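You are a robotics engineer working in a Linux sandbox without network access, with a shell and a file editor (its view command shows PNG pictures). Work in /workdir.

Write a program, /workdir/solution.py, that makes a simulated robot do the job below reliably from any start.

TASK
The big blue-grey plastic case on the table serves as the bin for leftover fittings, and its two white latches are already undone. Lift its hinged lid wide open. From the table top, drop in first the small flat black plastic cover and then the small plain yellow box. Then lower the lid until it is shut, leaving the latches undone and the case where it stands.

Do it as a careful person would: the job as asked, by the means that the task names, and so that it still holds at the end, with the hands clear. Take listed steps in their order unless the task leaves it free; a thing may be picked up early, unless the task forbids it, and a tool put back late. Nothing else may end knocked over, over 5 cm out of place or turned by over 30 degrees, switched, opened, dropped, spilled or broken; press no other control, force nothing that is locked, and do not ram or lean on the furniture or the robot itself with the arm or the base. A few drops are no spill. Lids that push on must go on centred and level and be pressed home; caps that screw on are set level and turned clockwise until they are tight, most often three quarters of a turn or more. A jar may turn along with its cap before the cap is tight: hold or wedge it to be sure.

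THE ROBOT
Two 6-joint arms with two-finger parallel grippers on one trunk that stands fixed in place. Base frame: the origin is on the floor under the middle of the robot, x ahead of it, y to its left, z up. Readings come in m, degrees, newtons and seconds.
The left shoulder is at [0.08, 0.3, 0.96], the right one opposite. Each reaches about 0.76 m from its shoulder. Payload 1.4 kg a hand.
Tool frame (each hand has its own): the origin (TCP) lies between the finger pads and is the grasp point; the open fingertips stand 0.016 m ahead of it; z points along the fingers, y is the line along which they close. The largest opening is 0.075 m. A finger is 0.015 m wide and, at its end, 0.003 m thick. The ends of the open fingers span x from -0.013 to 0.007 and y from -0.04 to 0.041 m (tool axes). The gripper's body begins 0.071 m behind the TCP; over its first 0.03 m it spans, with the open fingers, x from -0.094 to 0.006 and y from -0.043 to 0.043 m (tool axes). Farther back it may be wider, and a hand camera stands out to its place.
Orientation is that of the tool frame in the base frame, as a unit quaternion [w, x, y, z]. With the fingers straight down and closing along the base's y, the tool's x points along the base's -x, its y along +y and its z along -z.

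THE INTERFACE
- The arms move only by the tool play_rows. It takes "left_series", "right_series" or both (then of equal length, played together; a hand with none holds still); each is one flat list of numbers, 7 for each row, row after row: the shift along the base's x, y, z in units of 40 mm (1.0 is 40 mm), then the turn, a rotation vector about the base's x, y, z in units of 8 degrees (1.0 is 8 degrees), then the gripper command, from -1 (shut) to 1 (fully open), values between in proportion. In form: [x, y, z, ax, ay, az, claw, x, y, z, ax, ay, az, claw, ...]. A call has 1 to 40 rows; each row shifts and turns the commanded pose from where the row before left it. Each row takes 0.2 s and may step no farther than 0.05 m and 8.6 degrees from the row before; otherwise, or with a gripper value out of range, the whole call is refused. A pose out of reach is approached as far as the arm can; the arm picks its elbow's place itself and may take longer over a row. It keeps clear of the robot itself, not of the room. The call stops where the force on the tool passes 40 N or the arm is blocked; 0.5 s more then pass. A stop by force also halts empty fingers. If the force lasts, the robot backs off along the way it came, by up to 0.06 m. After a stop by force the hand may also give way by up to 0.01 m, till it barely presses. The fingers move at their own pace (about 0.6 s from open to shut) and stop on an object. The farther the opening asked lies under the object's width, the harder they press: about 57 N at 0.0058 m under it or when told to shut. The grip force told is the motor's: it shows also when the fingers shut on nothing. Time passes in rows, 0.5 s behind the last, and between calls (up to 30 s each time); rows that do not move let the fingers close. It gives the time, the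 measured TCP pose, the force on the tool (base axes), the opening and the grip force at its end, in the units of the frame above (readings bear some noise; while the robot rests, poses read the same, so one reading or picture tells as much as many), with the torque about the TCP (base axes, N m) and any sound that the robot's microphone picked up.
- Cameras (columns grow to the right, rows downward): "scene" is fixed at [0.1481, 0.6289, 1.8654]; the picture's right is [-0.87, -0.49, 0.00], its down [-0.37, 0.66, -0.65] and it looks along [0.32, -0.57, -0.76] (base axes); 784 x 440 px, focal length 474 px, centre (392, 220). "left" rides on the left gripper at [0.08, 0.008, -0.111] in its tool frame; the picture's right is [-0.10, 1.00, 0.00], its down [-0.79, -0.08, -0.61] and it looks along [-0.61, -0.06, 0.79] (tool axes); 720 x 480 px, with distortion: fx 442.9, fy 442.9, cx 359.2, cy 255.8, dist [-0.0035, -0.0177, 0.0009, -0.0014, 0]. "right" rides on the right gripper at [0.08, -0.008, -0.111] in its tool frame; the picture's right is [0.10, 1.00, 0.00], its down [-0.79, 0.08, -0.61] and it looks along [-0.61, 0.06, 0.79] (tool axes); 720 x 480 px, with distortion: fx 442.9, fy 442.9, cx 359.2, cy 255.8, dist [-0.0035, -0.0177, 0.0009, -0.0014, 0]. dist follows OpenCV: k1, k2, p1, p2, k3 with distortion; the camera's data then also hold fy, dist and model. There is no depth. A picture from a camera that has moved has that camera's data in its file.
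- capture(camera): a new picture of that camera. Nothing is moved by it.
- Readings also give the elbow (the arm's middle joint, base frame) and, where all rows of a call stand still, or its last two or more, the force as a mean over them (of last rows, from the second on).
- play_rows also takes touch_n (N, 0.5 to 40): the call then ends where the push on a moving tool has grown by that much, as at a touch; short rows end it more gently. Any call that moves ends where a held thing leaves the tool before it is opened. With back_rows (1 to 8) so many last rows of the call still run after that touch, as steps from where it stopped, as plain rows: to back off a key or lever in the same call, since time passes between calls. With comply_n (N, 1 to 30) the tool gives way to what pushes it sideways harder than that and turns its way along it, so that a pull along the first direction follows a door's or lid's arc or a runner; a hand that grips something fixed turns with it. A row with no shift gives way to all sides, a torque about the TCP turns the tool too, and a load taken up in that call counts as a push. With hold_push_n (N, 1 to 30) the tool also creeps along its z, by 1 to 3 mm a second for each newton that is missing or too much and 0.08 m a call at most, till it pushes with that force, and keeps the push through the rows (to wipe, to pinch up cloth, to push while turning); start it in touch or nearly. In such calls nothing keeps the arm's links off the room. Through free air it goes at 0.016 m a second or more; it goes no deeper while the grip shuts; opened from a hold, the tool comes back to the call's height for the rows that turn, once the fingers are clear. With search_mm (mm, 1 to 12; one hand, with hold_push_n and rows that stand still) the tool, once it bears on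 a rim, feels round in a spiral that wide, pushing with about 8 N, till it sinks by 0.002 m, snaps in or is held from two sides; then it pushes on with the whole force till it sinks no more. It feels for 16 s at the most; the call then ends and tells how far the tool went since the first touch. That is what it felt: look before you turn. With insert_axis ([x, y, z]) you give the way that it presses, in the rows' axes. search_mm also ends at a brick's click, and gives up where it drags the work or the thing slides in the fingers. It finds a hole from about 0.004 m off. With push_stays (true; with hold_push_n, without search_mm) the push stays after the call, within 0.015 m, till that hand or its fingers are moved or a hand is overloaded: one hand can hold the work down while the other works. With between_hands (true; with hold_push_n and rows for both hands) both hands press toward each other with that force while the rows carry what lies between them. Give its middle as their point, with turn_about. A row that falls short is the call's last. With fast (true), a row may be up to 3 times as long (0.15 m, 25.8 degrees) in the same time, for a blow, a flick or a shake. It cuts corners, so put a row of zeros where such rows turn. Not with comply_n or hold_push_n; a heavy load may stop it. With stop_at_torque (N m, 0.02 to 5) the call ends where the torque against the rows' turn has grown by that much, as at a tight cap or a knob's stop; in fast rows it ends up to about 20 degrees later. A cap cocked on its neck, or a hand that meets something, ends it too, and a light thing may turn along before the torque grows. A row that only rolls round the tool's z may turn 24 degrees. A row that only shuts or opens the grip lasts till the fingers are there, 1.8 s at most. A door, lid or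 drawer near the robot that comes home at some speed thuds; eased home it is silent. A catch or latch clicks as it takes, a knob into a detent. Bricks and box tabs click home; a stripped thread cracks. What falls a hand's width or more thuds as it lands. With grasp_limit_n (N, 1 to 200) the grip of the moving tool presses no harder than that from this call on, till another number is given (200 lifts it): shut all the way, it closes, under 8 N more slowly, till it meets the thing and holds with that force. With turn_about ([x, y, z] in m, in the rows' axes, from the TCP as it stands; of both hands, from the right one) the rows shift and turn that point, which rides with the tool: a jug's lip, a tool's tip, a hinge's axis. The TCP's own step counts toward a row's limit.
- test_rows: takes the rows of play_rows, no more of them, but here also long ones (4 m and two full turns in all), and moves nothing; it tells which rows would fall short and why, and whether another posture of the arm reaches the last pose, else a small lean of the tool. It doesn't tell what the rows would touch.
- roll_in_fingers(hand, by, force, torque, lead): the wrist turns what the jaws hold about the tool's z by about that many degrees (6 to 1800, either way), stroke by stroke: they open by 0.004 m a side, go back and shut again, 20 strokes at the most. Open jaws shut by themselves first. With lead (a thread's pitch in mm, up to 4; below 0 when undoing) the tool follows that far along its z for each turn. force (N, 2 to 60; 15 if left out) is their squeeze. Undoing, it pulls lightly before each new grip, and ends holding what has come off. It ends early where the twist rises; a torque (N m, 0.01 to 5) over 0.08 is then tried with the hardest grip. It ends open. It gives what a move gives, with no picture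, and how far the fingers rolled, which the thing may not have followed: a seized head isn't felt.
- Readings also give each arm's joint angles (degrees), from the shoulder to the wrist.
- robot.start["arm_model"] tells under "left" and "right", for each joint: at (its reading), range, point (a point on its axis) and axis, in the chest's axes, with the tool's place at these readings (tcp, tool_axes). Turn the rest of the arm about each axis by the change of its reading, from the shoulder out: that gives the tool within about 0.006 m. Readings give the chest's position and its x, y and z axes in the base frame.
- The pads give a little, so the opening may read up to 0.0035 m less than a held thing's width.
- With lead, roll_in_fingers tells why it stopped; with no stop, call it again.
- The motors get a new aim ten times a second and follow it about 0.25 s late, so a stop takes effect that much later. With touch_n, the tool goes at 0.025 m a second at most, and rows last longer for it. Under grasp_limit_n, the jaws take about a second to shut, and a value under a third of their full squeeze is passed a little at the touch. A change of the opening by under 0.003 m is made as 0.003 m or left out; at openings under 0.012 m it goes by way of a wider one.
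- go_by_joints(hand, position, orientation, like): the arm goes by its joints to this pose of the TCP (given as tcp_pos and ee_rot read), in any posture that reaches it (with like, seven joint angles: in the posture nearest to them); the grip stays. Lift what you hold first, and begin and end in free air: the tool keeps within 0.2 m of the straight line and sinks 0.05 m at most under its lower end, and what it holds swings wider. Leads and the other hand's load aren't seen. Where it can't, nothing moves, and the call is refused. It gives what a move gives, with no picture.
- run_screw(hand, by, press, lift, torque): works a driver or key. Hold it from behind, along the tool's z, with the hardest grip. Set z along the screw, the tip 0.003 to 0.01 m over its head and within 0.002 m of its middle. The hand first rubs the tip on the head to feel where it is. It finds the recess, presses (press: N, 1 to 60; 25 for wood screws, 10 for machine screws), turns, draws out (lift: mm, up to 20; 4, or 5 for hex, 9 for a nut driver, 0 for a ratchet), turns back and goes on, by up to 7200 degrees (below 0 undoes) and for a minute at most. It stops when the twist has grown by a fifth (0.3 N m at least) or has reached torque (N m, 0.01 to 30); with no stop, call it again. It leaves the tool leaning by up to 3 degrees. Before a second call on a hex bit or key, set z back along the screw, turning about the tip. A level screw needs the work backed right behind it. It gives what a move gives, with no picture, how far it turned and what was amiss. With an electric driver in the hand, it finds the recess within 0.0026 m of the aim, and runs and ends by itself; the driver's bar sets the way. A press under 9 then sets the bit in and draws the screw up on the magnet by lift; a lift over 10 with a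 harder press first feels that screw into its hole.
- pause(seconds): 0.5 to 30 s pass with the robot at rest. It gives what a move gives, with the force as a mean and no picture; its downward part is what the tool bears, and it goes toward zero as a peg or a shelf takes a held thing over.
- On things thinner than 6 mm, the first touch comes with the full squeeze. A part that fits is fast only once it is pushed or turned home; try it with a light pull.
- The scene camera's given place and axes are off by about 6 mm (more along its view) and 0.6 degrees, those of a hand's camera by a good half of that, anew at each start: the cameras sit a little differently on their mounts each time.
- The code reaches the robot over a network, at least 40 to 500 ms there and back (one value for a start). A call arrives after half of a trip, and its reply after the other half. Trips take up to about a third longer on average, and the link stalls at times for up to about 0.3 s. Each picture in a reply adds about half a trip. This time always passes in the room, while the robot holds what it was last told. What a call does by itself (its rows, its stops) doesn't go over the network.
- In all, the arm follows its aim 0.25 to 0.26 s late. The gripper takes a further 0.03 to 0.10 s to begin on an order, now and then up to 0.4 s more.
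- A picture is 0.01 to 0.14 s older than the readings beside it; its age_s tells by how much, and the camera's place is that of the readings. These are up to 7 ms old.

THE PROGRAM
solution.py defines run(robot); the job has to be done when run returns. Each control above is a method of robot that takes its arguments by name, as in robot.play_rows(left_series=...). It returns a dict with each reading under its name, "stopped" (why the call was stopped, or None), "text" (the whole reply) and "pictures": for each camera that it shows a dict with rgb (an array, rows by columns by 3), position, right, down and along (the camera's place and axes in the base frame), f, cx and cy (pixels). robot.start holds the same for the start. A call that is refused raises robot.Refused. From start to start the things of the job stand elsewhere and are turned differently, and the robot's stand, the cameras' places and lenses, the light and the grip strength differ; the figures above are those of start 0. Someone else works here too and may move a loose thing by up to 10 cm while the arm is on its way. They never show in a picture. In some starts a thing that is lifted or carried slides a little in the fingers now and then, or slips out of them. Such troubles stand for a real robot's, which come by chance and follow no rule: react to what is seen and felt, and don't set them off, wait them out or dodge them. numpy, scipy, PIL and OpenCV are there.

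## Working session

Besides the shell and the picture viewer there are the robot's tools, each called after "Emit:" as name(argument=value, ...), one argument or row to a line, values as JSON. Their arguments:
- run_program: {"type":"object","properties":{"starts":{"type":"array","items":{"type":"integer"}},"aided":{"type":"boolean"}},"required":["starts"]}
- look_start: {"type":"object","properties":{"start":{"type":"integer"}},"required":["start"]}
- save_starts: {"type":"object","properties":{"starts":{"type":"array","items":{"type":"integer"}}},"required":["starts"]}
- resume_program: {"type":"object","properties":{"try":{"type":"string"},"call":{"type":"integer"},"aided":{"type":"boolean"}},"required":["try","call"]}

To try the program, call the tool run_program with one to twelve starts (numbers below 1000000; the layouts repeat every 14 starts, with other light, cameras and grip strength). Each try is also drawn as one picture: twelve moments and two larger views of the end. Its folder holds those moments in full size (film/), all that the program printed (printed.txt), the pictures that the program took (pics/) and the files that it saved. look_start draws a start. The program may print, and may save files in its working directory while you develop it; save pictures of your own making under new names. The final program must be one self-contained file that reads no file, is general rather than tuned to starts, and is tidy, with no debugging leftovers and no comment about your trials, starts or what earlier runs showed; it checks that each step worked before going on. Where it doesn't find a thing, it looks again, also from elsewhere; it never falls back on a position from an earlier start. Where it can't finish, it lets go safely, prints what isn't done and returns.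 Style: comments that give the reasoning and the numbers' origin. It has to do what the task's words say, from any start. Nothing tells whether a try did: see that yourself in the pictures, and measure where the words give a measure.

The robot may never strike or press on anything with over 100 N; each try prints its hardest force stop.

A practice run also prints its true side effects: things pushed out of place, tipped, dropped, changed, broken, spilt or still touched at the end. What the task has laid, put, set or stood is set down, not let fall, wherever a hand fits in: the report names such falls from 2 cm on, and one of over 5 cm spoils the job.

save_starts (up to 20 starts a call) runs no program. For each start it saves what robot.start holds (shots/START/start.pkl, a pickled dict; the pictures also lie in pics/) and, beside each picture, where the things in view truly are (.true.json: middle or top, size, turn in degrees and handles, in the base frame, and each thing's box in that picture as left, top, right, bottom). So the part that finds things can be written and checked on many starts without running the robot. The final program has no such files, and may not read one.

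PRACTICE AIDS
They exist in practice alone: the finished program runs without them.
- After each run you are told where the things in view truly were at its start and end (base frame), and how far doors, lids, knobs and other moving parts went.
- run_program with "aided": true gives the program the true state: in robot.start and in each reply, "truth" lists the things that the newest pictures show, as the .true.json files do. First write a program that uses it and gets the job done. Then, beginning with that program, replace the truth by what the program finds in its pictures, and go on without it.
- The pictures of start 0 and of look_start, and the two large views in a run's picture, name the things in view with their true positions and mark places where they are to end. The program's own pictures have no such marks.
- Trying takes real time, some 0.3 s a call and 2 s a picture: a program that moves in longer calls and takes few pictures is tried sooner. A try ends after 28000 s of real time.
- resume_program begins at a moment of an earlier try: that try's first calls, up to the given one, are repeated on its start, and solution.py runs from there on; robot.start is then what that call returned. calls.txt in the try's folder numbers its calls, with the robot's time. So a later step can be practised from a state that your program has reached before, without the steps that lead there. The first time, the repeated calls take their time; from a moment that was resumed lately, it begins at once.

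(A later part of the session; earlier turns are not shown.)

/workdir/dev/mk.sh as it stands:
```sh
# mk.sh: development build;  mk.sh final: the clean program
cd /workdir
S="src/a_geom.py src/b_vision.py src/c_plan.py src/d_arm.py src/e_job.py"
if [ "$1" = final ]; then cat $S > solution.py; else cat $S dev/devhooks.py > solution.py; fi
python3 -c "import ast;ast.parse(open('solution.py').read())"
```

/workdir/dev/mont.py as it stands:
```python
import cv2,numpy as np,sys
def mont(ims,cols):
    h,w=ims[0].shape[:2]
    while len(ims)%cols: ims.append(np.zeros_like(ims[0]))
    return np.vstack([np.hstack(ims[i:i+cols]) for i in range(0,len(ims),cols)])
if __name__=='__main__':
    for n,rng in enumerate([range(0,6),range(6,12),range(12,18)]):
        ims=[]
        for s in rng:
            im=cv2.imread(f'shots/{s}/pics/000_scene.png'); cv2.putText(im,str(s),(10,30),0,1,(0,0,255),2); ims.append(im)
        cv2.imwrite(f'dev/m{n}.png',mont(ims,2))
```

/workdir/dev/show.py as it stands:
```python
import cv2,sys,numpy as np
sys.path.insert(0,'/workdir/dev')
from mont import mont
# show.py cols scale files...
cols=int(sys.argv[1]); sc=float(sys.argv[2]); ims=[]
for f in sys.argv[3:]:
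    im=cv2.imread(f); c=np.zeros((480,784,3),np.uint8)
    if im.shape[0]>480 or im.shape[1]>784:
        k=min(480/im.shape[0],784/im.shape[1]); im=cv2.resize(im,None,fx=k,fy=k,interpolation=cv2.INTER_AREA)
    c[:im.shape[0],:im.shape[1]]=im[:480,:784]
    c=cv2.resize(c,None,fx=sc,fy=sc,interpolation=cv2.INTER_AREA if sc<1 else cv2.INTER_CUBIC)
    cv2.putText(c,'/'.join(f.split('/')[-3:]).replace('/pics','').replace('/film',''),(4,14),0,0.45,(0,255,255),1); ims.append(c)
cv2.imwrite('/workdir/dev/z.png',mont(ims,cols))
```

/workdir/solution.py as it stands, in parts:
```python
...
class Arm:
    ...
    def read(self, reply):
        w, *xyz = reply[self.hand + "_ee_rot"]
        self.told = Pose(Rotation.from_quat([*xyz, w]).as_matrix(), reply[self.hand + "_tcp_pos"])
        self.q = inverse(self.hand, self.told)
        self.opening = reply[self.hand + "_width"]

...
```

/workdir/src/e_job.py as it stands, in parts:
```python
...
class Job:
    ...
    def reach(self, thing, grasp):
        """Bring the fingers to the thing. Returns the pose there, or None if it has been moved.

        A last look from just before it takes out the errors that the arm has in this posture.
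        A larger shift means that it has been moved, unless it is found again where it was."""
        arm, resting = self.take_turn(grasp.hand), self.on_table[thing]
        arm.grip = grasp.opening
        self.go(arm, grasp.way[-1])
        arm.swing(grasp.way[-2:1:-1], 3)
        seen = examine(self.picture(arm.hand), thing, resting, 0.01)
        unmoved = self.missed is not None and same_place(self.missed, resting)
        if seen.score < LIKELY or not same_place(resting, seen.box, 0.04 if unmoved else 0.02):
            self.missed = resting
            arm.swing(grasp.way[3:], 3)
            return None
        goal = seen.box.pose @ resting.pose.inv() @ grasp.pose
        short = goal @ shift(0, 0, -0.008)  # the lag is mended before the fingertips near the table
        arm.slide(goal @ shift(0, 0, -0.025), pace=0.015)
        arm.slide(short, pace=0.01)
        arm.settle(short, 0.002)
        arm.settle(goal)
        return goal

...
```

Emit:
run_program(
  starts=[2,5,10],
  aided=true,
)

```text
start 2: the program ran to its end; ended at 556 s after 204 calls; force stops 0; side effects: none; picture: runs/018_start2/film.png
truly, at the start (base frame, m): hinge case lid middle [0.57, 0.159, 0.994], turned to -0.0 degrees (shut 0.0, open 100.0); stay cover middle [0.396, -0.116, 0.888], turned 12.0 degrees; hinge case middle [0.57, 0.16, 0.93], turned -30.0 degrees; bit box middle [0.41, -0.01, 0.919], turned -180.0 degrees; hinge case right latch middle [0.574, -0.053, 0.952], turned to 80.0 degrees (shut 0.0, open 80.0); pipe bender lever middle [0.532, 0.592, 0.945], turned to 0.0 degrees (shut 0.0, open 100.0); hinge case left latch middle [0.384, 0.057, 0.952], turned to 80.0 degrees (shut 0.0, open 80.0); socket parts drawer middle [0.524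, 0.157, 0.749], slid to 0.0 (shut 0.0, open 0.372); last length of the pipe in the bender middle [0.58, 0.574, 0.92], turned to 0.0 degrees (shut 0.0, open 30.0); breakers drawer middle [0.524, 0.612, 0.749], slid to 0.0 (shut 0.0, open 0.372); small wall unit middle [0.41, -0.68, 0.725], turned -90.0 degrees
truly, at the end (base frame, m): hinge case lid middle [0.57, 0.159, 0.994], turned to -0.0 degrees (shut 0.0, open 100.0); stay cover middle [0.543, 0.131, 0.904], turned -74.0 degrees; hinge case middle [0.57, 0.16, 0.93], turned -30.0 degrees; bit box middle [0.471, 0.17, 0.91], turned 136.0 degrees; pipe bender lever middle [0.532, 0.592, 0.945], turned to 0.0 degrees (shut 0.0, open 100.0); cup hinge middle [0.509, 0.302, 0.895], turned -36.0 degrees; cup hinge middle [0.467, 0.226, 0.895], turned -24.0 degrees; last length of the pipe in the bender middle [0.58, 0.574, 0.92], turned to 0.0 degrees (shut 0.0, open 30.0); cup hinge middle [0.418, 0.143, 0.895], turned -33.0 degrees; cup hinge middle [0.612, 0.241, 0.895], turned -24.0 degrees; hinge case left latch middle [0.384, 0.058, 0.952], turned to 80.0 degrees (shut 0.0, open 80.0); cup hinge middle [0.568, 0.165, 0.895], turned -35.0 degrees; small wall unit middle [0.41, -0.68, 0.725], turned -90.0 degrees
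truly, parts that move: hinge case lid turns from 0 (shut) to 100 (open) degrees: -0 at the start, -0 to 95.3 on the way, -0 at the end; hinge case right latch turns from 0 (shut) to 80 (open) degrees: 80 at the start, 80 to 80 on the way, 80 at the end; pipe bender lever turns from 0 (shut) to 100 (open) degrees: 0 at the start, 0 to 0 on the way, 0 at the end; hinge case left latch turns from 0 (shut) to 80 (open) degrees: 80 at the start, 80 to 80 on the way, 80 at the end; socket parts drawer slides from 0 (shut) to 372 (open) mm: 0 at the start, 0 to 0 on the way, 0 at the end; last length of the pipe in the bender turns from 0 (shut) to 30 (open) degrees: 0 at the start, 0 to 0 on the way, 0 at the end; breakers drawer slides from 0 (shut) to 372 (open) mm: 0 at the start, 0 to 0 on the way, 0 at the end
Trouble: injected.
Trouble: injected.
Done: the cover and the box are in the case, and its lid is shut.

start 5: the program ran to its end; ended at 574 s after 215 calls; force stops 0; side effects: none; picture: runs/018_start5/film.png
truly, at the start (base frame, m): hinge case lid middle [0.57, 0.109, 0.994], turned to -0.0 degrees (shut 0.0, open 100.0); stay cover middle [0.553, -0.163, 0.888], turned -30.0 degrees; hinge case middle [0.57, 0.11, 0.93], turned -30.0 degrees; bit box middle [0.41, -0.06, 0.919], turned -180.0 degrees; hinge case right latch middle [0.574, -0.103, 0.952], turned to 80.0 degrees (shut 0.0, open 80.0); hinge case left latch middle [0.384, 0.007, 0.952], turned to 80.0 degrees (shut 0.0, open 80.0); socket parts drawer middle [0.524, 0.107, 0.749], slid to 0.0 (shut 0.0, open 0.372); pipe bender lever middle [0.532, 0.542, 0.945], turned to 0.0 degrees (shut 0.0, open 100.0); last length of the pipe in the bender middle [0.58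, 0.524, 0.92], turned to 0.0 degrees (shut 0.0, open 30.0); breakers drawer middle [0.524, 0.562, 0.749], slid to 0.0 (shut 0.0, open 0.372); insulating tape middle [0.79, -0.11, 0.889], turned -90.0 degrees; pipe bender roller middle [0.556, 0.66, 0.92], turned to 0.0 degrees (shut 0.0, open 360.0)
truly, at the end (base frame, m): hinge case lid middle [0.57, 0.109, 0.994], turned to -0.0 degrees (shut 0.0, open 100.0); stay cover middle [0.467, 0.144, 0.907], turned -53.0 degrees; hinge case middle [0.57, 0.11, 0.93], turned -30.0 degrees; bit box middle [0.626, 0.125, 0.911], turned 120.0 degrees; pipe bender lever middle [0.532, 0.542, 0.945], turned to 0.0 degrees (shut 0.0, open 100.0); last length of the pipe in the bender middle [0.58, 0.524, 0.92], turned to 0.0 degrees (shut 0.0, open 30.0); cup hinge middle [0.51, 0.252, 0.895], turned -36.0 degrees; cup hinge middle [0.464, 0.174, 0.895], turned -28.0 degrees; pipe bender roller middle [0.556, 0.66, 0.92], turned to 0.0 degrees (shut 0.0, open 360.0); cup hinge middle [0.419, 0.096, 0.895], turned -29.0 degrees; breakers drawer middle [0.524, 0.562, 0.749], slid to 0.0 (shut 0.0, open 0.372); cup hinge middle [0.613, 0.191, 0.895], turned -24.0 degrees
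truly, parts that move: hinge case lid turns from 0 (shut) to 100 (open) degrees: -0 at the start, -0 to 96.7 on the way, -0 at the end; hinge case right latch turns from 0 (shut) to 80 (open) degrees: 80 at the start, 80 to 80 on the way, 80 at the end; hinge case left latch turns from 0 (shut) to 80 (open) degrees: 80 at the start, 80 to 80 on the way, 80 at the end; socket parts drawer slides from 0 (shut) to 372 (open) mm: 0 at the start, 0 to 0 on the way, 0 at the end; pipe bender lever turns from 0 (shut) to 100 (open) degrees: 0 at the start, 0 to 0 on the way, 0 at the end; last length of the pipe in the bender turns from 0 (shut) to 30 (open) degrees: 0 at the start, 0 to 0 on the way, 0 at the end; breakers drawer slides from 0 (shut) to 372 (open) mm: 0 at the start, 0 to 0 on the way, 0 at the end; pipe bender roller turns from 0 (shut) to 360 (open) degrees: 0 at the start, 0 to 0 on the way, 0 at the end
Trouble: injected.
Trouble: injected.
Done: the cover and the box are in the case, and its lid is shut.

start 10: the program ran to its end; ended at 392 s after 168 calls; force stops 0; side effects: none; picture: runs/018_start10/film.png
truly, at the start (base frame, m): hinge case lid middle [0.57, 0.209, 0.994], turned to -0.0 degrees (shut 0.0, open 100.0); stay cover middle [0.481, -0.072, 0.888], turned 144.0 degrees; hinge case middle [0.57, 0.21, 0.93], turned -30.0 degrees; bit box middle [0.41, 0.04, 0.919], turned -180.0 degrees; hinge case left latch middle [0.384, 0.107, 0.952], turned to 80.0 degrees (shut 0.0, open 80.0); socket parts drawer middle [0.524, 0.207, 0.749], slid to 0.0 (shut 0.0, open 0.372); hinge case right latch middle [0.574, -0.003, 0.952], turned to 80.0 degrees (shut 0.0, open 80.0); pipe bender lever middle [0.532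, 0.642, 0.945], turned to 0.0 degrees (shut 0.0, open 100.0); small wall unit middle [0.41, -0.63, 0.725], turned -90.0 degrees; last length of the pipe in the bender middle [0.58, 0.624, 0.92], turned to 0.0 degrees (shut 0.0, open 30.0); breakers drawer middle [0.524, 0.662, 0.749], slid to 0.0 (shut 0.0, open 0.372)
truly, at the end (base frame, m): hinge case lid middle [0.57, 0.209, 0.994], turned to -0.0 degrees (shut 0.0, open 100.0); stay cover middle [0.534, 0.189, 0.905], turned 153.0 degrees; hinge case middle [0.571, 0.21, 0.93], turned -30.0 degrees; bit box middle [0.6, 0.252, 0.908], turned -99.0 degrees; cup hinge middle [0.51, 0.352, 0.895], turned -36.0 degrees; cup hinge middle [0.465, 0.274, 0.895], turned -28.0 degrees; cup hinge middle [0.42, 0.196, 0.895], turned -29.0 degrees; pipe bender lever middle [0.532, 0.642, 0.945], turned to 0.0 degrees (shut 0.0, open 100.0); last length of the pipe in the bender middle [0.58, 0.624, 0.92], turned to 0.0 degrees (shut 0.0, open 30.0); hinge case left latch middle [0.384, 0.107, 0.952], turned to 80.0 degrees (shut 0.0, open 80.0); cup hinge middle [0.613, 0.292, 0.895], turned -24.0 degrees; cup hinge middle [0.568, 0.214, 0.895], turned -36.0 degrees; small wall unit middle [0.41, -0.63, 0.725], turned -90.0 degrees; cup hinge middle [0.523, 0.135, 0.895], turned -32.0 degrees; pipe bender roller middle [0.556, 0.76, 0.92], turned to 0.0 degrees (shut 0.0, open 360.0)
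truly, parts that move: hinge case lid turns from 0 (shut) to 100 (open) degrees: -0 at the start, -0 to 97.9 on the way, -0 at the end; hinge case left latch turns from 0 (shut) to 80 (open) degrees: 80 at the start, 80 to 80 on the way, 80 at the end; socket parts drawer slides from 0 (shut) to 372 (open) mm: 0 at the start, 0 to 0 on the way, 0 at the end; hinge case right latch turns from 0 (shut) to 80 (open) degrees: 80 at the start, 80 to 80 on the way, 80 at the end; pipe bender lever turns from 0 (shut) to 100 (open) degrees: 0 at the start, 0 to 0 on the way, 0 at the end; last length of the pipe in the bender turns from 0 (shut) to 30 (open) degrees: 0 at the start, 0 to 0 on the way, 0 at the end; breakers drawer slides from 0 (shut) to 372 (open) mm: 0 at the start, 0 to 0 on the way, 0 at the end; pipe bender roller turns from 0 (shut) to 360 (open) degrees: 0 at the start, 0 to 0 on the way, 0 at the end
Trouble: injected.
Trouble: injected.
Done: the cover and the box are in the case, and its lid is shut.
```

```bash
cd /workdir && for d in runs/018*; do echo == $d; grep -v "^FIND\|^PRE\|^GRIP\|^PLAN\|^LET" $d/log.txt | awk '/^LOOK/{printf "L%s%s:%s/%s ",$2,substr($3,1,1),$5,$7; next} /^lead/{printf "[%s %s>%s] ",$4,$5,$6; next} {print}'; echo; done | cut -c1-900
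```

```text
== runs/018_start10
L1s:0.0/-0.0 L2r:0.0/-0.0 L3l:0.0/-0.0 L4l:0.0/-0.0 L5r:0.0/-0.0 L6r:0.0/-0.0 [hook -2.1>5.9] [hook 5.9>13.9] [hook 13.9>21.9] [hook 21.9>28.6] L7l:24.7/24.4 [cage 24.7>34.7] [hook 28.6>20.7] INJECTED in lead cage 34.65493341631466 99
[cage 64.8>99] L8s:98.0/97.1 L9l:98.0/97.1 [cage 97>99] L10s:98.0/97.9 L11r:98.0/97.9 L12l:None/97.9 L13r:98.0/97.9 L14r:98.0/97.9 L15r:98.0/97.9 CARRY True [-17. -57.  43.]
L17l:98.0/97.9 L18r:98.0/97.9 CARRY True [-4. 44. 55.]
L20r:98.0/97.9 L21l:98.0/97.9 [cage 97>24] L22r:18.0/17.9 L23r:18.0/17.8 [hook 15.9>23.9] [hook 23.9>28.6] INJECTED in lead hook 28.550377632297884 6
[hook 13.8>6] [hook 6>-2.1] L24s:0.0/-0.0 L25s:0.0/-0.0 L26r:0.0/-0.0 
== runs/018_start2
L1s:0.0/-0.0 L2r:0.0/-0.0 L3l:0.0/-0.0 L4l:0.0/-0.0 L5r:0.0/-0.0 L6r:0.0/-0.0 [hook -2.1>5.9] [hook 5.9>13.9] INJECTED in lead hook 13.9 21.9
[hook 11.8>6] [hook 6>-2.1] L7s:0.0/-0.0 L8r:0.0/-0.0 L9l:0.0/-0.0 L10l:0.0/-0.0 L11r:0.0/-0.0 L12r:0.0/-0.0 [hook -2.1>5.9] [hook 5.9>13.9] [hook 13.9>21.9] [hook 21.9>28.7] L13l:24.8/24.3 [cage 24.8>34.8] [hook 28.7>20.8] [cage 34.8>99] L14s:96.0/95.3 L15r:96.0/95.3 L16l:None/95.3 L17r:96.0/95.3 L18r:96.0/95.3 CARRY True [-17. -38.  45.]
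L20r:96.0/95.3 L21l:None/95.3 CARRY True [-107.  -84.   77.]
L23r:96.0/95.3 L24l:96.0/95.3 INJECTED in lead cage 96 24
[cage 60.2>99] L25s:96.0/94.9 L26r:96.0/94.9 L27l:96.0/94.9 [cage 96>24] L28r:17.0/17.0 L29r:17.0/16.8 [hook 14.9>22.9] [hook 22.9>28.5] [hook 28.5>6] [hook 6>-2.1] L30s:0.0/-0.0 L31r:0.0/-0.0 
== runs/018_start5
L1s:0.0/-0.0 L2r:0.0/-0.0 L3l:0.0/-0.0 L4l:0.0/-0.0 L5r:0.0/-0.0 L6r:0.0/-0.0 [hook -2.1>5.9] [hook 5.9>13.9] [hook 13.9>21.9] [hook 21.9>28.2] L7l:24.5/24.1 INJECTED in lead cage 24.48157849742531 34.48157849742531
[hook 24.8>16.0] [cage 26.0>99] L8s:96.0/96.7 L9l:96.0/96.7 [cage 96>99] L10s:94.0/96.7 L11r:94.0/96.7 L12l:None/96.7 L13r:94.0/96.7 L14r:94.0/96.7 PULL True
L16r:None/96.7 L17r:None/96.7 L18r:94.0/96.7 L19r:94.0/96.7 CARRY True [-108.  -16.   54.]
L21r:94.0/96.7 L22l:None/96.7 CARRY True [51. 15. 65.]
L24r:94.0/96.7 L25l:94.0/96.7 [cage 94>24] L26r:18.0/18.4 L27r:18.0/18.2 [hook 15.9>23.8] INJECTED in lead hook 23.75014805975728 27.934516741971052
[hook 22.4>13.0] [cage 23.0>99] L28s:92.0/93.5 L29r:92.0/93.5 L30l:92.0/93.5 [cage 92>24] L31r:18.0/17.6 L32r:18.0/17.5 [hook 15.9>23.9] [hook 23.9>28.1] [hook 28.1>6] [hook 6>-2.1] L33s:0.0/-0.0 L34r:0.0/-0.0 
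```

```bash
cd /workdir && python3 - <<'E'
def sub(f,a,b):
    s=open(f).read(); assert s.count(a)==1,(f,a,s.count(a)); open(f,'w').write(s.replace(a,b))
sub('src/e_job.py','A larger shift means that it has been moved, unless it is found again where it was.','A shift of over 2 cm means that it has been moved, unless it is then found where it was.')
E
echo '{}' > dev/force.json; bash dev/mk.sh final; mkdir -p old/v4 && cp src/*.py old/v4/; awk 'length>112' solution.py | wc -l; grep -n "open(\|truth\|pickle\|DBG" solution.py; python3 -m pyflakes solution.py 2>&1 | head; wc solution.py
```

```text
0
1165:    def swing_open(self):
1201:                self.swing_open()
1398:        self.swing_open()
python3.13: No module named pyflakes
 1435  8828 70104 solution.py
```

Emit:
run_program(
  starts=[100,101,102,103,104,105,106],
)

```text
start 100: the program ran to its end; ended at 359 s after 147 calls; force stops 0; side effects: none; picture: runs/019_start100/film.png
truly, at the start (base frame, m): hinge case lid middle [0.57, 0.159, 0.994], turned to -0.0 degrees (shut 0.0, open 100.0); stay cover middle [0.396, -0.116, 0.888], turned 12.0 degrees; hinge case middle [0.57, 0.16, 0.93], turned -30.0 degrees; bit box middle [0.41, -0.01, 0.919], turned -180.0 degrees; hinge case right latch middle [0.574, -0.053, 0.952], turned to 80.0 degrees (shut 0.0, open 80.0); pipe bender lever middle [0.532, 0.592, 0.945], turned to 0.0 degrees (shut 0.0, open 100.0); hinge case left latch middle [0.384, 0.057, 0.952], turned to 80.0 degrees (shut 0.0, open 80.0); socket parts drawer middle [0.524, 0.157, 0.749], slid to 0.0 (shut 0.0, open 0.372); last length of the pipe in the bender middle [0.58, 0.574, 0.92], turned to 0.0 degrees (shut 0.0, open 30.0); breakers drawer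 middle [0.524, 0.612, 0.749], slid to 0.0 (shut 0.0, open 0.372); fourth length of the pipe in the bender middle [0.58, 0.658, 0.92], turned to 0.0 degrees (shut 0.0, open 23.0); small wall unit middle [0.41, -0.68, 0.725], turned -90.0 degrees; third length of the pipe in the bender middle [0.58, 0.681, 0.92], turned to 0.0 degrees (shut 0.0, open 23.0); second length of the pipe in the bender middle [0.58, 0.705, 0.92], turned to 0.0 degrees (shut 0.0, open 23.0)
truly, at the end (base frame, m): hinge case lid middle [0.57, 0.16, 0.994], turned to -0.0 degrees (shut 0.0, open 100.0); stay cover middle [0.552, 0.123, 0.913], turned -87.0 degrees; hinge case middle [0.57, 0.16, 0.93], turned -30.0 degrees; bit box middle [0.466, 0.157, 0.912], turned 148.0 degrees; pipe bender lever middle [0.532, 0.592, 0.945], turned to 0.0 degrees (shut 0.0, open 100.0); cup hinge middle [0.509, 0.302, 0.895], turned -36.0 degrees; cup hinge middle [0.464, 0.224, 0.895], turned -28.0 degrees; last length of the pipe in the bender middle [0.58, 0.574, 0.92], turned to 0.0 degrees (shut 0.0, open 30.0); fourth length of the pipe in the bender middle [0.58, 0.658, 0.92], turned to 0.0 degrees (shut 0.0, open 23.0); third length of the pipe in the bender middle [0.58, 0.681, 0.92], turned to 0.0 degrees (shut 0.0, open 23.0); second length of the pipe in the bender middle [0.58, 0.705, 0.92], turned to 0.0 degrees (shut 0.0, open 23.0); cup hinge middle [0.612, 0.242, 0.895], turned -24.0 degrees; hinge case left latch middle [0.384, 0.058, 0.952], turned to 80.0 degrees (shut 0.0, open 80.0); cup hinge middle [0.568, 0.165, 0.895], turned -35.0 degrees; small wall unit middle [0.41, -0.68, 0.725], turned -90.0 degrees
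truly, parts that move: hinge case lid turns from 0 (shut) to 100 (open) degrees: -0 at the start, -0 to 94.9 on the way, -0 at the end; hinge case right latch turns from 0 (shut) to 80 (open) degrees: 80 at the start, 80 to 80 on the way, 80 at the end; pipe bender lever turns from 0 (shut) to 100 (open) degrees: 0 at the start, 0 to 0 on the way, 0 at the end; hinge case left latch turns from 0 (shut) to 80 (open) degrees: 80 at the start, 80 to 80 on the way, 80 at the end; socket parts drawer slides from 0 (shut) to 372 (open) mm: 0 at the start, 0 to 0 on the way, 0 at the end; last length of the pipe in the bender turns from 0 (shut) to 30 (open) degrees: 0 at the start, 0 to 0 on the way, 0 at the end; breakers drawer slides from 0 (shut) to 372 (open) mm: 0 at the start, 0 to 0 on the way, 0 at the end; fourth length of the pipe in the bender turns from 0 (shut) to 23 (open) degrees: 0 at the start, 0 to 0 on the way, 0 at the end
Done: the cover and the box are in the case, and its lid is shut.

start 101: the program ran to its end; ended at 392 s after 152 calls; force stops 0; side effects: none; picture: runs/019_start101/film.png
truly, at the start (base frame, m): hinge case lid middle [0.62, 0.159, 0.994], turned to -0.0 degrees (shut 0.0, open 100.0); stay cover middle [0.471, -0.137, 0.888], turned 161.0 degrees; hinge case middle [0.62, 0.16, 0.93], turned -30.0 degrees; bit box middle [0.46, -0.01, 0.919], turned -180.0 degrees; hinge case left latch middle [0.434, 0.057, 0.952], turned to 80.0 degrees (shut 0.0, open 80.0); socket parts drawer middle [0.574, 0.157, 0.749], slid to 0.0 (shut 0.0, open 0.372); hinge case right latch middle [0.624, -0.053, 0.952], turned to 80.0 degrees (shut 0.0, open 80.0); pipe bender lever middle [0.582, 0.592, 0.945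], turned to 0.0 degrees (shut 0.0, open 100.0); small wall unit middle [0.46, -0.68, 0.725], turned -90.0 degrees; last length of the pipe in the bender middle [0.63, 0.574, 0.92], turned to 0.0 degrees (shut 0.0, open 30.0); breakers drawer middle [0.574, 0.612, 0.749], slid to 0.0 (shut 0.0, open 0.372)
truly, at the end (base frame, m): hinge case lid middle [0.62, 0.16, 0.994], turned to -0.0 degrees (shut 0.0, open 100.0); stay cover middle [0.634, 0.082, 0.895], turned 150.0 degrees; hinge case middle [0.62, 0.16, 0.93], turned -30.0 degrees; bit box middle [0.53, 0.146, 0.912], turned 158.0 degrees; pipe bender lever middle [0.582, 0.592, 0.945], turned to 0.0 degrees (shut 0.0, open 100.0); cup hinge middle [0.559, 0.302, 0.895], turned -36.0 degrees; cup hinge middle [0.514, 0.226, 0.895], turned -26.0 degrees; cup hinge middle [0.463, 0.145, 0.895], turned -32.0 degrees; last length of the pipe in the bender middle [0.63, 0.574, 0.92], turned to 0.0 degrees (shut 0.0, open 30.0); fourth length of the pipe in the bender middle [0.63, 0.658, 0.92], turned to 0.0 degrees (shut 0.0, open 23.0); hinge case left latch middle [0.434, 0.058, 0.952], turned to 80.0 degrees (shut 0.0, open 80.0); third length of the pipe in the bender middle [0.63, 0.681, 0.92], turned to 0.0 degrees (shut 0.0, open 23.0)
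truly, parts that move: hinge case lid turns from 0 (shut) to 100 (open) degrees: -0 at the start, -0 to 94.7 on the way, -0 at the end; hinge case left latch turns from 0 (shut) to 80 (open) degrees: 80 at the start, 80 to 80 on the way, 80 at the end; socket parts drawer slides from 0 (shut) to 372 (open) mm: 0 at the start, 0 to 0 on the way, 0 at the end; hinge case right latch turns from 0 (shut) to 80 (open) degrees: 80 at the start, 80 to 80 on the way, 80 at the end; pipe bender lever turns from 0 (shut) to 100 (open) degrees: 0 at the start, 0 to 0 on the way, 0 at the end; last length of the pipe in the bender turns from 0 (shut) to 30 (open) degrees: 0 at the start, 0 to 0 on the way, 0 at the end; breakers drawer slides from 0 (shut) to 372 (open) mm: 0 at the start, 0 to 0 on the way, 0 at the end; fourth length of the pipe in the bender turns from 0 (shut) to 23 (open) degrees: 0 at the start, 0 to 0 on the way, 0 at the end
Done: the cover and the box are in the case, and its lid is shut.

start 102: the program ran to its end; ended at 346 s after 142 calls; force stops 0; side effects: none; picture: runs/019_start102/film.png
truly, at the start (base frame, m): hinge case lid middle [0.57, 0.109, 0.994], turned to -0.0 degrees (shut 0.0, open 100.0); stay cover middle [0.404, -0.172, 0.888], turned -165.0 degrees; hinge case middle [0.57, 0.11, 0.93], turned -30.0 degrees; bit box middle [0.41, -0.06, 0.919], turned -180.0 degrees; hinge case right latch middle [0.574, -0.103, 0.952], turned to 80.0 degrees (shut 0.0, open 80.0); hinge case left latch middle [0.384, 0.007, 0.952], turned to 80.0 degrees (shut 0.0, open 80.0); socket parts drawer middle [0.524, 0.107, 0.749], slid to 0.0 (shut 0.0, open 0.372); pipe bender lever middle [0.532, 0.542, 0.945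], turned to 0.0 degrees (shut 0.0, open 100.0); last length of the pipe in the bender middle [0.58, 0.524, 0.92], turned to 0.0 degrees (shut 0.0, open 30.0); breakers drawer middle [0.524, 0.562, 0.749], slid to 0.0 (shut 0.0, open 0.372); insulating tape middle [0.79, -0.11, 0.889], turned -90.0 degrees
truly, at the end (base frame, m): hinge case lid middle [0.57, 0.109, 0.994], turned to -0.0 degrees (shut 0.0, open 100.0); stay cover middle [0.462, 0.135, 0.9], turned 156.0 degrees; hinge case middle [0.57, 0.11, 0.93], turned -30.0 degrees; bit box middle [0.574, 0.187, 0.912], turned 1.0 degrees; pipe bender lever middle [0.532, 0.542, 0.945], turned to 0.0 degrees (shut 0.0, open 100.0); cup hinge middle [0.509, 0.252, 0.895], turned -36.0 degrees; last length of the pipe in the bender middle [0.58, 0.524, 0.92], turned to 0.0 degrees (shut 0.0, open 30.0); cup hinge middle [0.464, 0.174, 0.895], turned -28.0 degrees; cup hinge middle [0.419, 0.096, 0.895], turned -29.0 degrees; cup hinge middle [0.612, 0.191, 0.895], turned -24.0 degrees
truly, parts that move: hinge case lid turns from 0 (shut) to 100 (open) degrees: -0 at the start, -0 to 95.2 on the way, -0 at the end; hinge case right latch turns from 0 (shut) to 80 (open) degrees: 80 at the start, 80 to 80 on the way, 80 at the end; hinge case left latch turns from 0 (shut) to 80 (open) degrees: 80 at the start, 80 to 80 on the way, 80 at the end; socket parts drawer slides from 0 (shut) to 372 (open) mm: 0 at the start, 0 to 0 on the way, 0 at the end; pipe bender lever turns from 0 (shut) to 100 (open) degrees: 0 at the start, 0 to 0 on the way, 0 at the end; last length of the pipe in the bender turns from 0 (shut) to 30 (open) degrees: 0 at the start, 0 to 0 on the way, 0 at the end; breakers drawer slides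 from 0 (shut) to 372 (open) mm: 0 at the start, 0 to 0 on the way, 0 at the end
Done: the cover and the box are in the case, and its lid is shut.

start 103: the program ran to its end; ended at 453 s after 191 calls; force stops 0; side effects: none; picture: runs/019_start103/film.png
truly, at the start (base frame, m): hinge case lid middle [0.57, 0.109, 0.994], turned to -0.0 degrees (shut 0.0, open 100.0); stay cover middle [0.553, -0.163, 0.888], turned -30.0 degrees; hinge case middle [0.57, 0.11, 0.93], turned -30.0 degrees; bit box middle [0.41, -0.06, 0.919], turned -180.0 degrees; hinge case right latch middle [0.574, -0.103, 0.952], turned to 80.0 degrees (shut 0.0, open 80.0); hinge case left latch middle [0.384, 0.007, 0.952], turned to 80.0 degrees (shut 0.0, open 80.0); socket parts drawer middle [0.524, 0.107, 0.749], slid to 0.0 (shut 0.0, open 0.372); pipe bender lever middle [0.532, 0.542, 0.945], turned to 0.0 degrees (shut 0.0, open 100.0); last length of the pipe in the bender middle [0.58, 0.524, 0.92], turned to 0.0 degrees (shut 0.0, open 30.0); breakers drawer middle [0.524, 0.562, 0.749], slid to 0.0 (shut 0.0, open 0.372); fourth length of the pipe in the bender middle [0.58, 0.608, 0.92], turned to 0.0 degrees (shut 0.0, open 23.0); third length of the pipe in the bender middle [0.58, 0.631, 0.92], turned to 0.0 degrees (shut 0.0, open 23.0); insulating tape middle [0.79, -0.11, 0.889], turned -90.0 degrees
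truly, at the end (base frame, m): hinge case lid middle [0.57, 0.109, 0.994], turned to -0.0 degrees (shut 0.0, open 100.0); stay cover middle [0.65, 0.074, 0.897], turned -25.0 degrees; hinge case middle [0.57, 0.11, 0.93], turned -30.0 degrees; bit box middle [0.481, 0.109, 0.911], turned -13.0 degrees; pipe bender lever middle [0.532, 0.542, 0.945], turned to 0.0 degrees (shut 0.0, open 100.0); last length of the pipe in the bender middle [0.58, 0.524, 0.92], turned to 0.0 degrees (shut 0.0, open 30.0); cup hinge middle [0.509, 0.252, 0.895], turned -36.0 degrees; fourth length of the pipe in the bender middle [0.58, 0.608, 0.92], turned to 0.0 degrees (shut 0.0, open 23.0); cup hinge middle [0.464, 0.174, 0.895], turned -28.0 degrees; third length of the pipe in the bender middle [0.58, 0.631, 0.92], turned to 0.0 degrees (shut 0.0, open 23.0); breakers drawer middle [0.524, 0.562, 0.749], slid to 0.0 (shut 0.0, open 0.372); cup hinge middle [0.419, 0.096, 0.895], turned -29.0 degrees; cup hinge middle [0.612, 0.191, 0.895], turned -24.0 degrees
truly, parts that move: hinge case lid turns from 0 (shut) to 100 (open) degrees: -0 at the start, -0 to 95.9 on the way, -0 at the end; hinge case right latch turns from 0 (shut) to 80 (open) degrees: 80 at the start, 80 to 80 on the way, 80 at the end; hinge case left latch turns from 0 (shut) to 80 (open) degrees: 80 at the start, 80 to 80 on the way, 80 at the end; socket parts drawer slides from 0 (shut) to 372 (open) mm: 0 at the start, 0 to 0 on the way, 0 at the end; pipe bender lever turns from 0 (shut) to 100 (open) degrees: 0 at the start, 0 to 0 on the way, 0 at the end; last length of the pipe in the bender turns from 0 (shut) to 30 (open) degrees: 0 at the start, 0 to 0 on the way, 0 at the end; breakers drawer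 slides from 0 (shut) to 372 (open) mm: 0 at the start, 0 to 0 on the way, 0 at the end; fourth length of the pipe in the bender turns from 0 (shut) to 23 (open) degrees: 0 at the start, 0 to 0 on the way, 0 at the end
Done: the cover and the box are in the case, and its lid is shut.

start 104: the program ran to its end; ended at 365 s after 146 calls; force stops 0; side effects: none; picture: runs/019_start104/film.png
truly, at the start (base frame, m): hinge case lid middle [0.57, 0.159, 0.994], turned to -0.0 degrees (shut 0.0, open 100.0); stay cover middle [0.488, -0.119, 0.888], turned -14.0 degrees; hinge case middle [0.57, 0.16, 0.93], turned -30.0 degrees; bit box middle [0.41, -0.01, 0.919], turned -180.0 degrees; hinge case right latch middle [0.574, -0.053, 0.952], turned to 80.0 degrees (shut 0.0, open 80.0); pipe bender lever middle [0.532, 0.592, 0.945], turned to 0.0 degrees (shut 0.0, open 100.0); hinge case left latch middle [0.384, 0.057, 0.952], turned to 80.0 degrees (shut 0.0, open 80.0); socket parts drawer middle [0.524, 0.157, 0.749], slid to 0.0 (shut 0.0, open 0.372); last length of the pipe in the bender middle [0.58, 0.574, 0.92], turned to 0.0 degrees (shut 0.0, open 30.0); breakers drawer middle [0.524, 0.612, 0.749], slid to 0.0 (shut 0.0, open 0.372); fourth length of the pipe in the bender middle [0.58, 0.658, 0.92], turned to 0.0 degrees (shut 0.0, open 23.0); small wall unit middle [0.41, -0.68, 0.725], turned -90.0 degrees; third length of the pipe in the bender middle [0.58, 0.681, 0.92], turned to 0.0 degrees (shut 0.0, open 23.0); second length of the pipe in the bender middle [0.58, 0.705, 0.92], turned to 0.0 degrees (shut 0.0, open 23.0)
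truly, at the end (base frame, m): hinge case lid middle [0.57, 0.159, 0.994], turned to -0.0 degrees (shut 0.0, open 100.0); stay cover middle [0.601, 0.09, 0.898], turned -40.0 degrees; hinge case middle [0.57, 0.16, 0.93], turned -30.0 degrees; bit box middle [0.485, 0.123, 0.916], turned 157.0 degrees; pipe bender lever middle [0.532, 0.592, 0.945], turned to 0.0 degrees (shut 0.0, open 100.0); cup hinge middle [0.509, 0.302, 0.895], turned -36.0 degrees; cup hinge middle [0.464, 0.224, 0.895], turned -28.0 degrees; last length of the pipe in the bender middle [0.58, 0.574, 0.92], turned to 0.0 degrees (shut 0.0, open 30.0); cup hinge middle [0.419, 0.146, 0.895], turned -29.0 degrees; fourth length of the pipe in the bender middle [0.58, 0.658, 0.92], turned to 0.0 degrees (shut 0.0, open 23.0); third length of the pipe in the bender middle [0.58, 0.681, 0.92], turned to 0.0 degrees (shut 0.0, open 23.0); second length of the pipe in the bender middle [0.58, 0.705, 0.92], turned to 0.0 degrees (shut 0.0, open 23.0); cup hinge middle [0.612, 0.241, 0.895], turned -24.0 degrees; hinge case left latch middle [0.384, 0.058, 0.952], turned to 80.0 degrees (shut 0.0, open 80.0); small wall unit middle [0.41, -0.68, 0.725], turned -90.0 degrees; cup hinge middle [0.569, 0.165, 0.895], turned -36.0 degrees
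truly, parts that move: hinge case lid turns from 0 (shut) to 100 (open) degrees: -0 at the start, -0 to 96.3 on the way, -0 at the end; hinge case right latch turns from 0 (shut) to 80 (open) degrees: 80 at the start, 80 to 80 on the way, 80 at the end; pipe bender lever turns from 0 (shut) to 100 (open) degrees: 0 at the start, 0 to 0 on the way, 0 at the end; hinge case left latch turns from 0 (shut) to 80 (open) degrees: 80 at the start, 80 to 80 on the way, 80 at the end; socket parts drawer slides from 0 (shut) to 372 (open) mm: 0 at the start, 0 to 0 on the way, 0 at the end; last length of the pipe in the bender turns from 0 (shut) to 30 (open) degrees: 0 at the start, 0 to 0 on the way, 0 at the end; breakers drawer slides from 0 (shut) to 372 (open) mm: 0 at the start, 0 to 0 on the way, 0 at the end; fourth length of the pipe in the bender turns from 0 (shut) to 23 (open) degrees: 0 at the start, 0 to 0 on the way, 0 at the end
Done: the cover and the box are in the case, and its lid is shut.

start 105: the program ran to its end; ended at 558 s after 251 calls; force stops 0; side effects: none; picture: runs/019_start105/film.png
truly, at the start (base frame, m): hinge case lid middle [0.57, 0.159, 0.994], turned to -0.0 degrees (shut 0.0, open 100.0); stay cover middle [0.503, -0.121, 0.888], turned 116.0 degrees; hinge case middle [0.57, 0.16, 0.93], turned -30.0 degrees; bit box middle [0.41, -0.01, 0.919], turned -180.0 degrees; hinge case right latch middle [0.574, -0.053, 0.952], turned to 80.0 degrees (shut 0.0, open 80.0); pipe bender lever middle [0.532, 0.592, 0.945], turned to 0.0 degrees (shut 0.0, open 100.0); hinge case left latch middle [0.384, 0.057, 0.952], turned to 80.0 degrees (shut 0.0, open 80.0); socket parts drawer middle [0.524,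 0.157, 0.749], slid to 0.0 (shut 0.0, open 0.372); breakers drawer middle [0.524, 0.612, 0.749], slid to 0.0 (shut 0.0, open 0.372); small wall unit middle [0.41, -0.68, 0.725], turned -90.0 degrees
truly, at the end (base frame, m): hinge case lid middle [0.57, 0.159, 0.994], turned to -0.0 degrees (shut 0.0, open 100.0); stay cover middle [0.573, 0.096, 0.893], turned 144.0 degrees; hinge case middle [0.57, 0.16, 0.93], turned -30.0 degrees; bit box middle [0.43, 0.177, 0.913], turned 122.0 degrees; pipe bender lever middle [0.532, 0.592, 0.945], turned to 0.0 degrees (shut 0.0, open 100.0); cup hinge middle [0.509, 0.302, 0.895], turned -36.0 degrees; cup hinge middle [0.464, 0.225, 0.895], turned -30.0 degrees; cup hinge middle [0.612, 0.241, 0.895], turned -24.0 degrees; hinge case left latch middle [0.384, 0.057, 0.952], turned to 80.0 degrees (shut 0.0, open 80.0); cup hinge middle [0.568, 0.164, 0.895], turned -35.0 degrees; small wall unit middle [0.41, -0.68, 0.725], turned -90.0 degrees
truly, parts that move: hinge case lid turns from 0 (shut) to 100 (open) degrees: -0 at the start, -0 to 96.2 on the way, -0 at the end; hinge case right latch turns from 0 (shut) to 80 (open) degrees: 80 at the start, 80 to 80 on the way, 80 at the end; pipe bender lever turns from 0 (shut) to 100 (open) degrees: 0 at the start, 0 to 0 on the way, 0 at the end; hinge case left latch turns from 0 (shut) to 80 (open) degrees: 80 at the start, 80 to 80 on the way, 80 at the end; socket parts drawer slides from 0 (shut) to 372 (open) mm: 0 at the start, 0 to 0 on the way, 0 at the end; breakers drawer slides from 0 (shut) to 372 (open) mm: 0 at the start, 0 to 0 on the way, 0 at the end
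Done: the cover and the box are in the case, and its lid is shut.

start 106: the program ran to its end; ended at 456 s after 181 calls; force stops 0; side effects: none; picture: runs/019_start106/film.png
truly, at the start (base frame, m): hinge case lid middle [0.57, 0.159, 0.994], turned to -0.0 degrees (shut 0.0, open 100.0); stay cover middle [0.453, -0.125, 0.888], turned 15.0 degrees; hinge case middle [0.57, 0.16, 0.93], turned -30.0 degrees; bit box middle [0.41, -0.01, 0.919], turned -180.0 degrees; hinge case right latch middle [0.574, -0.053, 0.952], turned to 80.0 degrees (shut 0.0, open 80.0); pipe bender lever middle [0.532, 0.592, 0.945], turned to 0.0 degrees (shut 0.0, open 100.0); hinge case left latch middle [0.384, 0.057, 0.952], turned to 80.0 degrees (shut 0.0, open 80.0); socket parts drawer middle [0.524, 0.157, 0.749], slid to 0.0 (shut 0.0, open 0.372); last length of the pipe in the bender middle [0.58, 0.574, 0.92], turned to 0.0 degrees (shut 0.0, open 30.0); breakers drawer middle [0.524, 0.612, 0.749], slid to 0.0 (shut 0.0, open 0.372); fourth length of the pipe in the bender middle [0.58, 0.658, 0.92], turned to 0.0 degrees (shut 0.0, open 23.0); small wall unit middle [0.41, -0.68, 0.725], turned -90.0 degrees; third length of the pipe in the bender middle [0.58, 0.681, 0.92], turned to 0.0 degrees (shut 0.0, open 23.0); second length of the pipe in the bender middle [0.58, 0.705, 0.92], turned to 0.0 degrees (shut 0.0, open 23.0)
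truly, at the end (base frame, m): hinge case lid middle [0.57, 0.159, 0.994], turned to -0.0 degrees (shut 0.0, open 100.0); stay cover middle [0.544, 0.121, 0.904], turned 52.0 degrees; hinge case middle [0.57, 0.16, 0.93], turned -30.0 degrees; bit box middle [0.473, 0.186, 0.911], turned 159.0 degrees; pipe bender lever middle [0.532, 0.592, 0.945], turned to 0.0 degrees (shut 0.0, open 100.0); cup hinge middle [0.509, 0.302, 0.895], turned -36.0 degrees; last length of the pipe in the bender middle [0.58, 0.574, 0.92], turned to 0.0 degrees (shut 0.0, open 30.0); cup hinge middle [0.419, 0.146, 0.895], turned -29.0 degrees; fourth length of the pipe in the bender middle [0.58, 0.658, 0.92], turned to 0.0 degrees (shut 0.0, open 23.0); third length of the pipe in the bender middle [0.58, 0.681, 0.92], turned to 0.0 degrees (shut 0.0, open 23.0); second length of the pipe in the bender middle [0.58, 0.705, 0.92], turned to 0.0 degrees (shut 0.0, open 23.0); cup hinge middle [0.612, 0.241, 0.895], turned -24.0 degrees; hinge case left latch middle [0.384, 0.057, 0.952], turned to 80.0 degrees (shut 0.0, open 80.0); cup hinge middle [0.568, 0.165, 0.895], turned -35.0 degrees; small wall unit middle [0.41, -0.68, 0.725], turned -90.0 degrees
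truly, parts that move: hinge case lid turns from 0 (shut) to 100 (open) degrees: -0 at the start, -0 to 96.1 on the way, -0 at the end; hinge case right latch turns from 0 (shut) to 80 (open) degrees: 80 at the start, 80 to 80 on the way, 80 at the end; pipe bender lever turns from 0 (shut) to 100 (open) degrees: 0 at the start, 0 to 0 on the way, 0 at the end; hinge case left latch turns from 0 (shut) to 80 (open) degrees: 80 at the start, 80 to 80 on the way, 80 at the end; socket parts drawer slides from 0 (shut) to 372 (open) mm: 0 at the start, 0 to 0 on the way, 0 at the end; last length of the pipe in the bender turns from 0 (shut) to 30 (open) degrees: 0 at the start, 0 to 0 on the way, 0 at the end; breakers drawer slides from 0 (shut) to 372 (open) mm: 0 at the start, 0 to 0 on the way, 0 at the end; fourth length of the pipe in the bender turns from 0 (shut) to 23 (open) degrees: 0 at the start, 0 to 0 on the way, 0 at the end
Done: the cover and the box are in the case, and its lid is shut.
```

View /workdir/runs/019_start105/film.png

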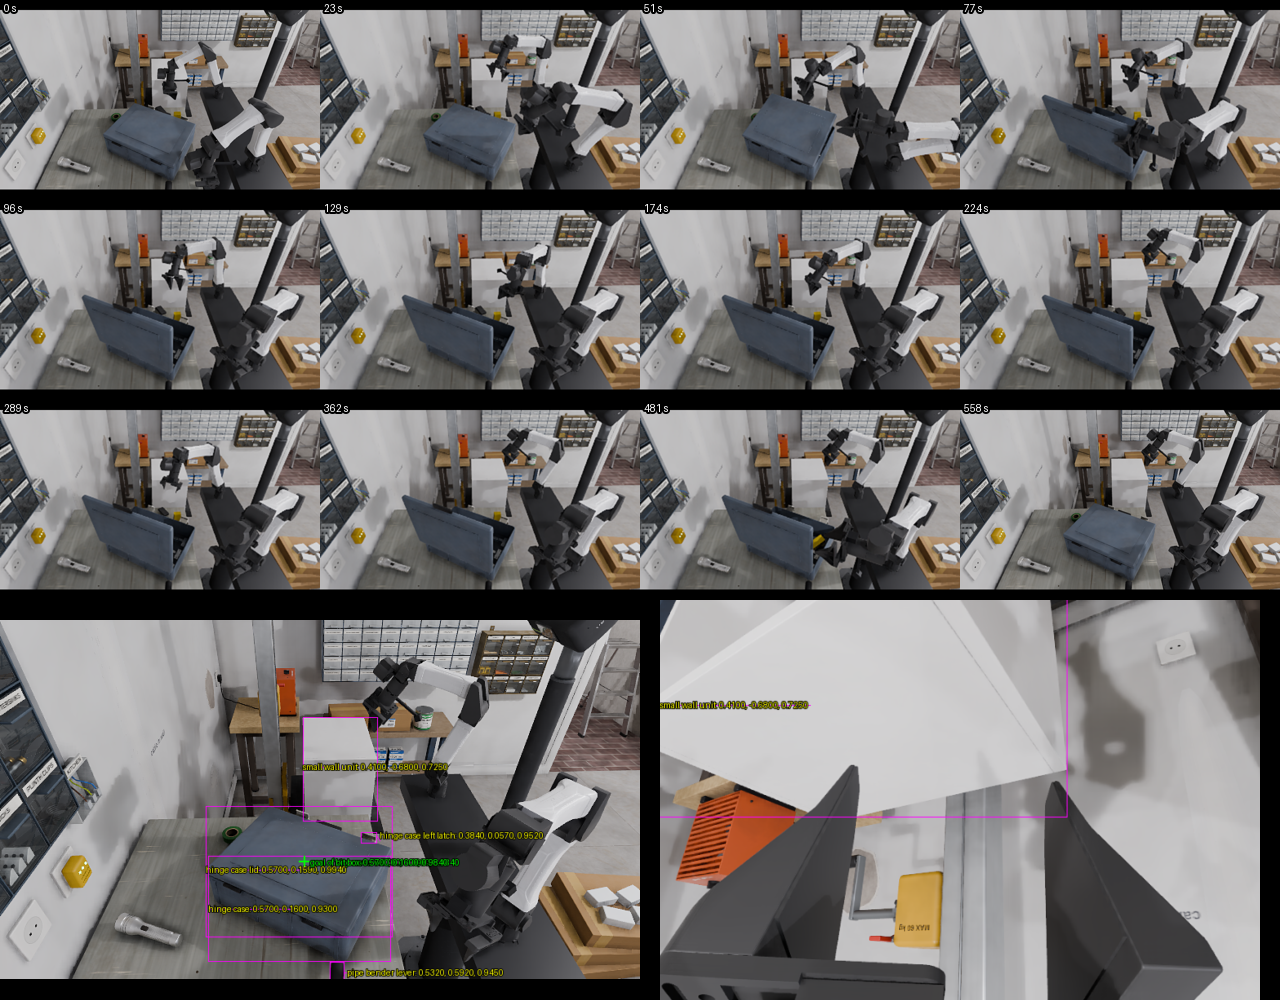

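```bash
cd /workdir && for d in runs/019*; do echo $d $(ls $d/pics/*.png | wc -l); done; ls runs/019_start105/pics/*.png | xargs -n1 basename | tr '\n' ' '
```

```text
runs/019_start100 25
runs/019_start101 26
runs/019_start102 25
runs/019_start103 32
runs/019_start104 25
runs/019_start105 42
runs/019_start106 31
000_left.png 000_right.png 000_scene.png 007_scene.png 011_right.png 015_left.png 019_left.png 024_right.png 028_right.png 039_left.png 058_scene.png 062_right.png 068_left.png 074_right.png 077_right.png 081_right.png 084_right.png 088_right.png 093_right.png 110_right.png 114_right.png 118_right.png 133_right.png 138_left.png 143_right.png 147_right.png 151_right.png 163_right.png 167_right.png 173_left.png 194_right.png 198_left.png 204_right.png 224_left.png 228_right.png 233_right.png 255_right.png 259_left.png 270_right.png 274_right.png 290_scene.png 293_right.png 
```

```bash
cd /workdir && python3 dev/show.py 5 0.4 $(ls runs/019_start105/pics/*.png | sed -n '12,36p')
```

```text
(no output)
```

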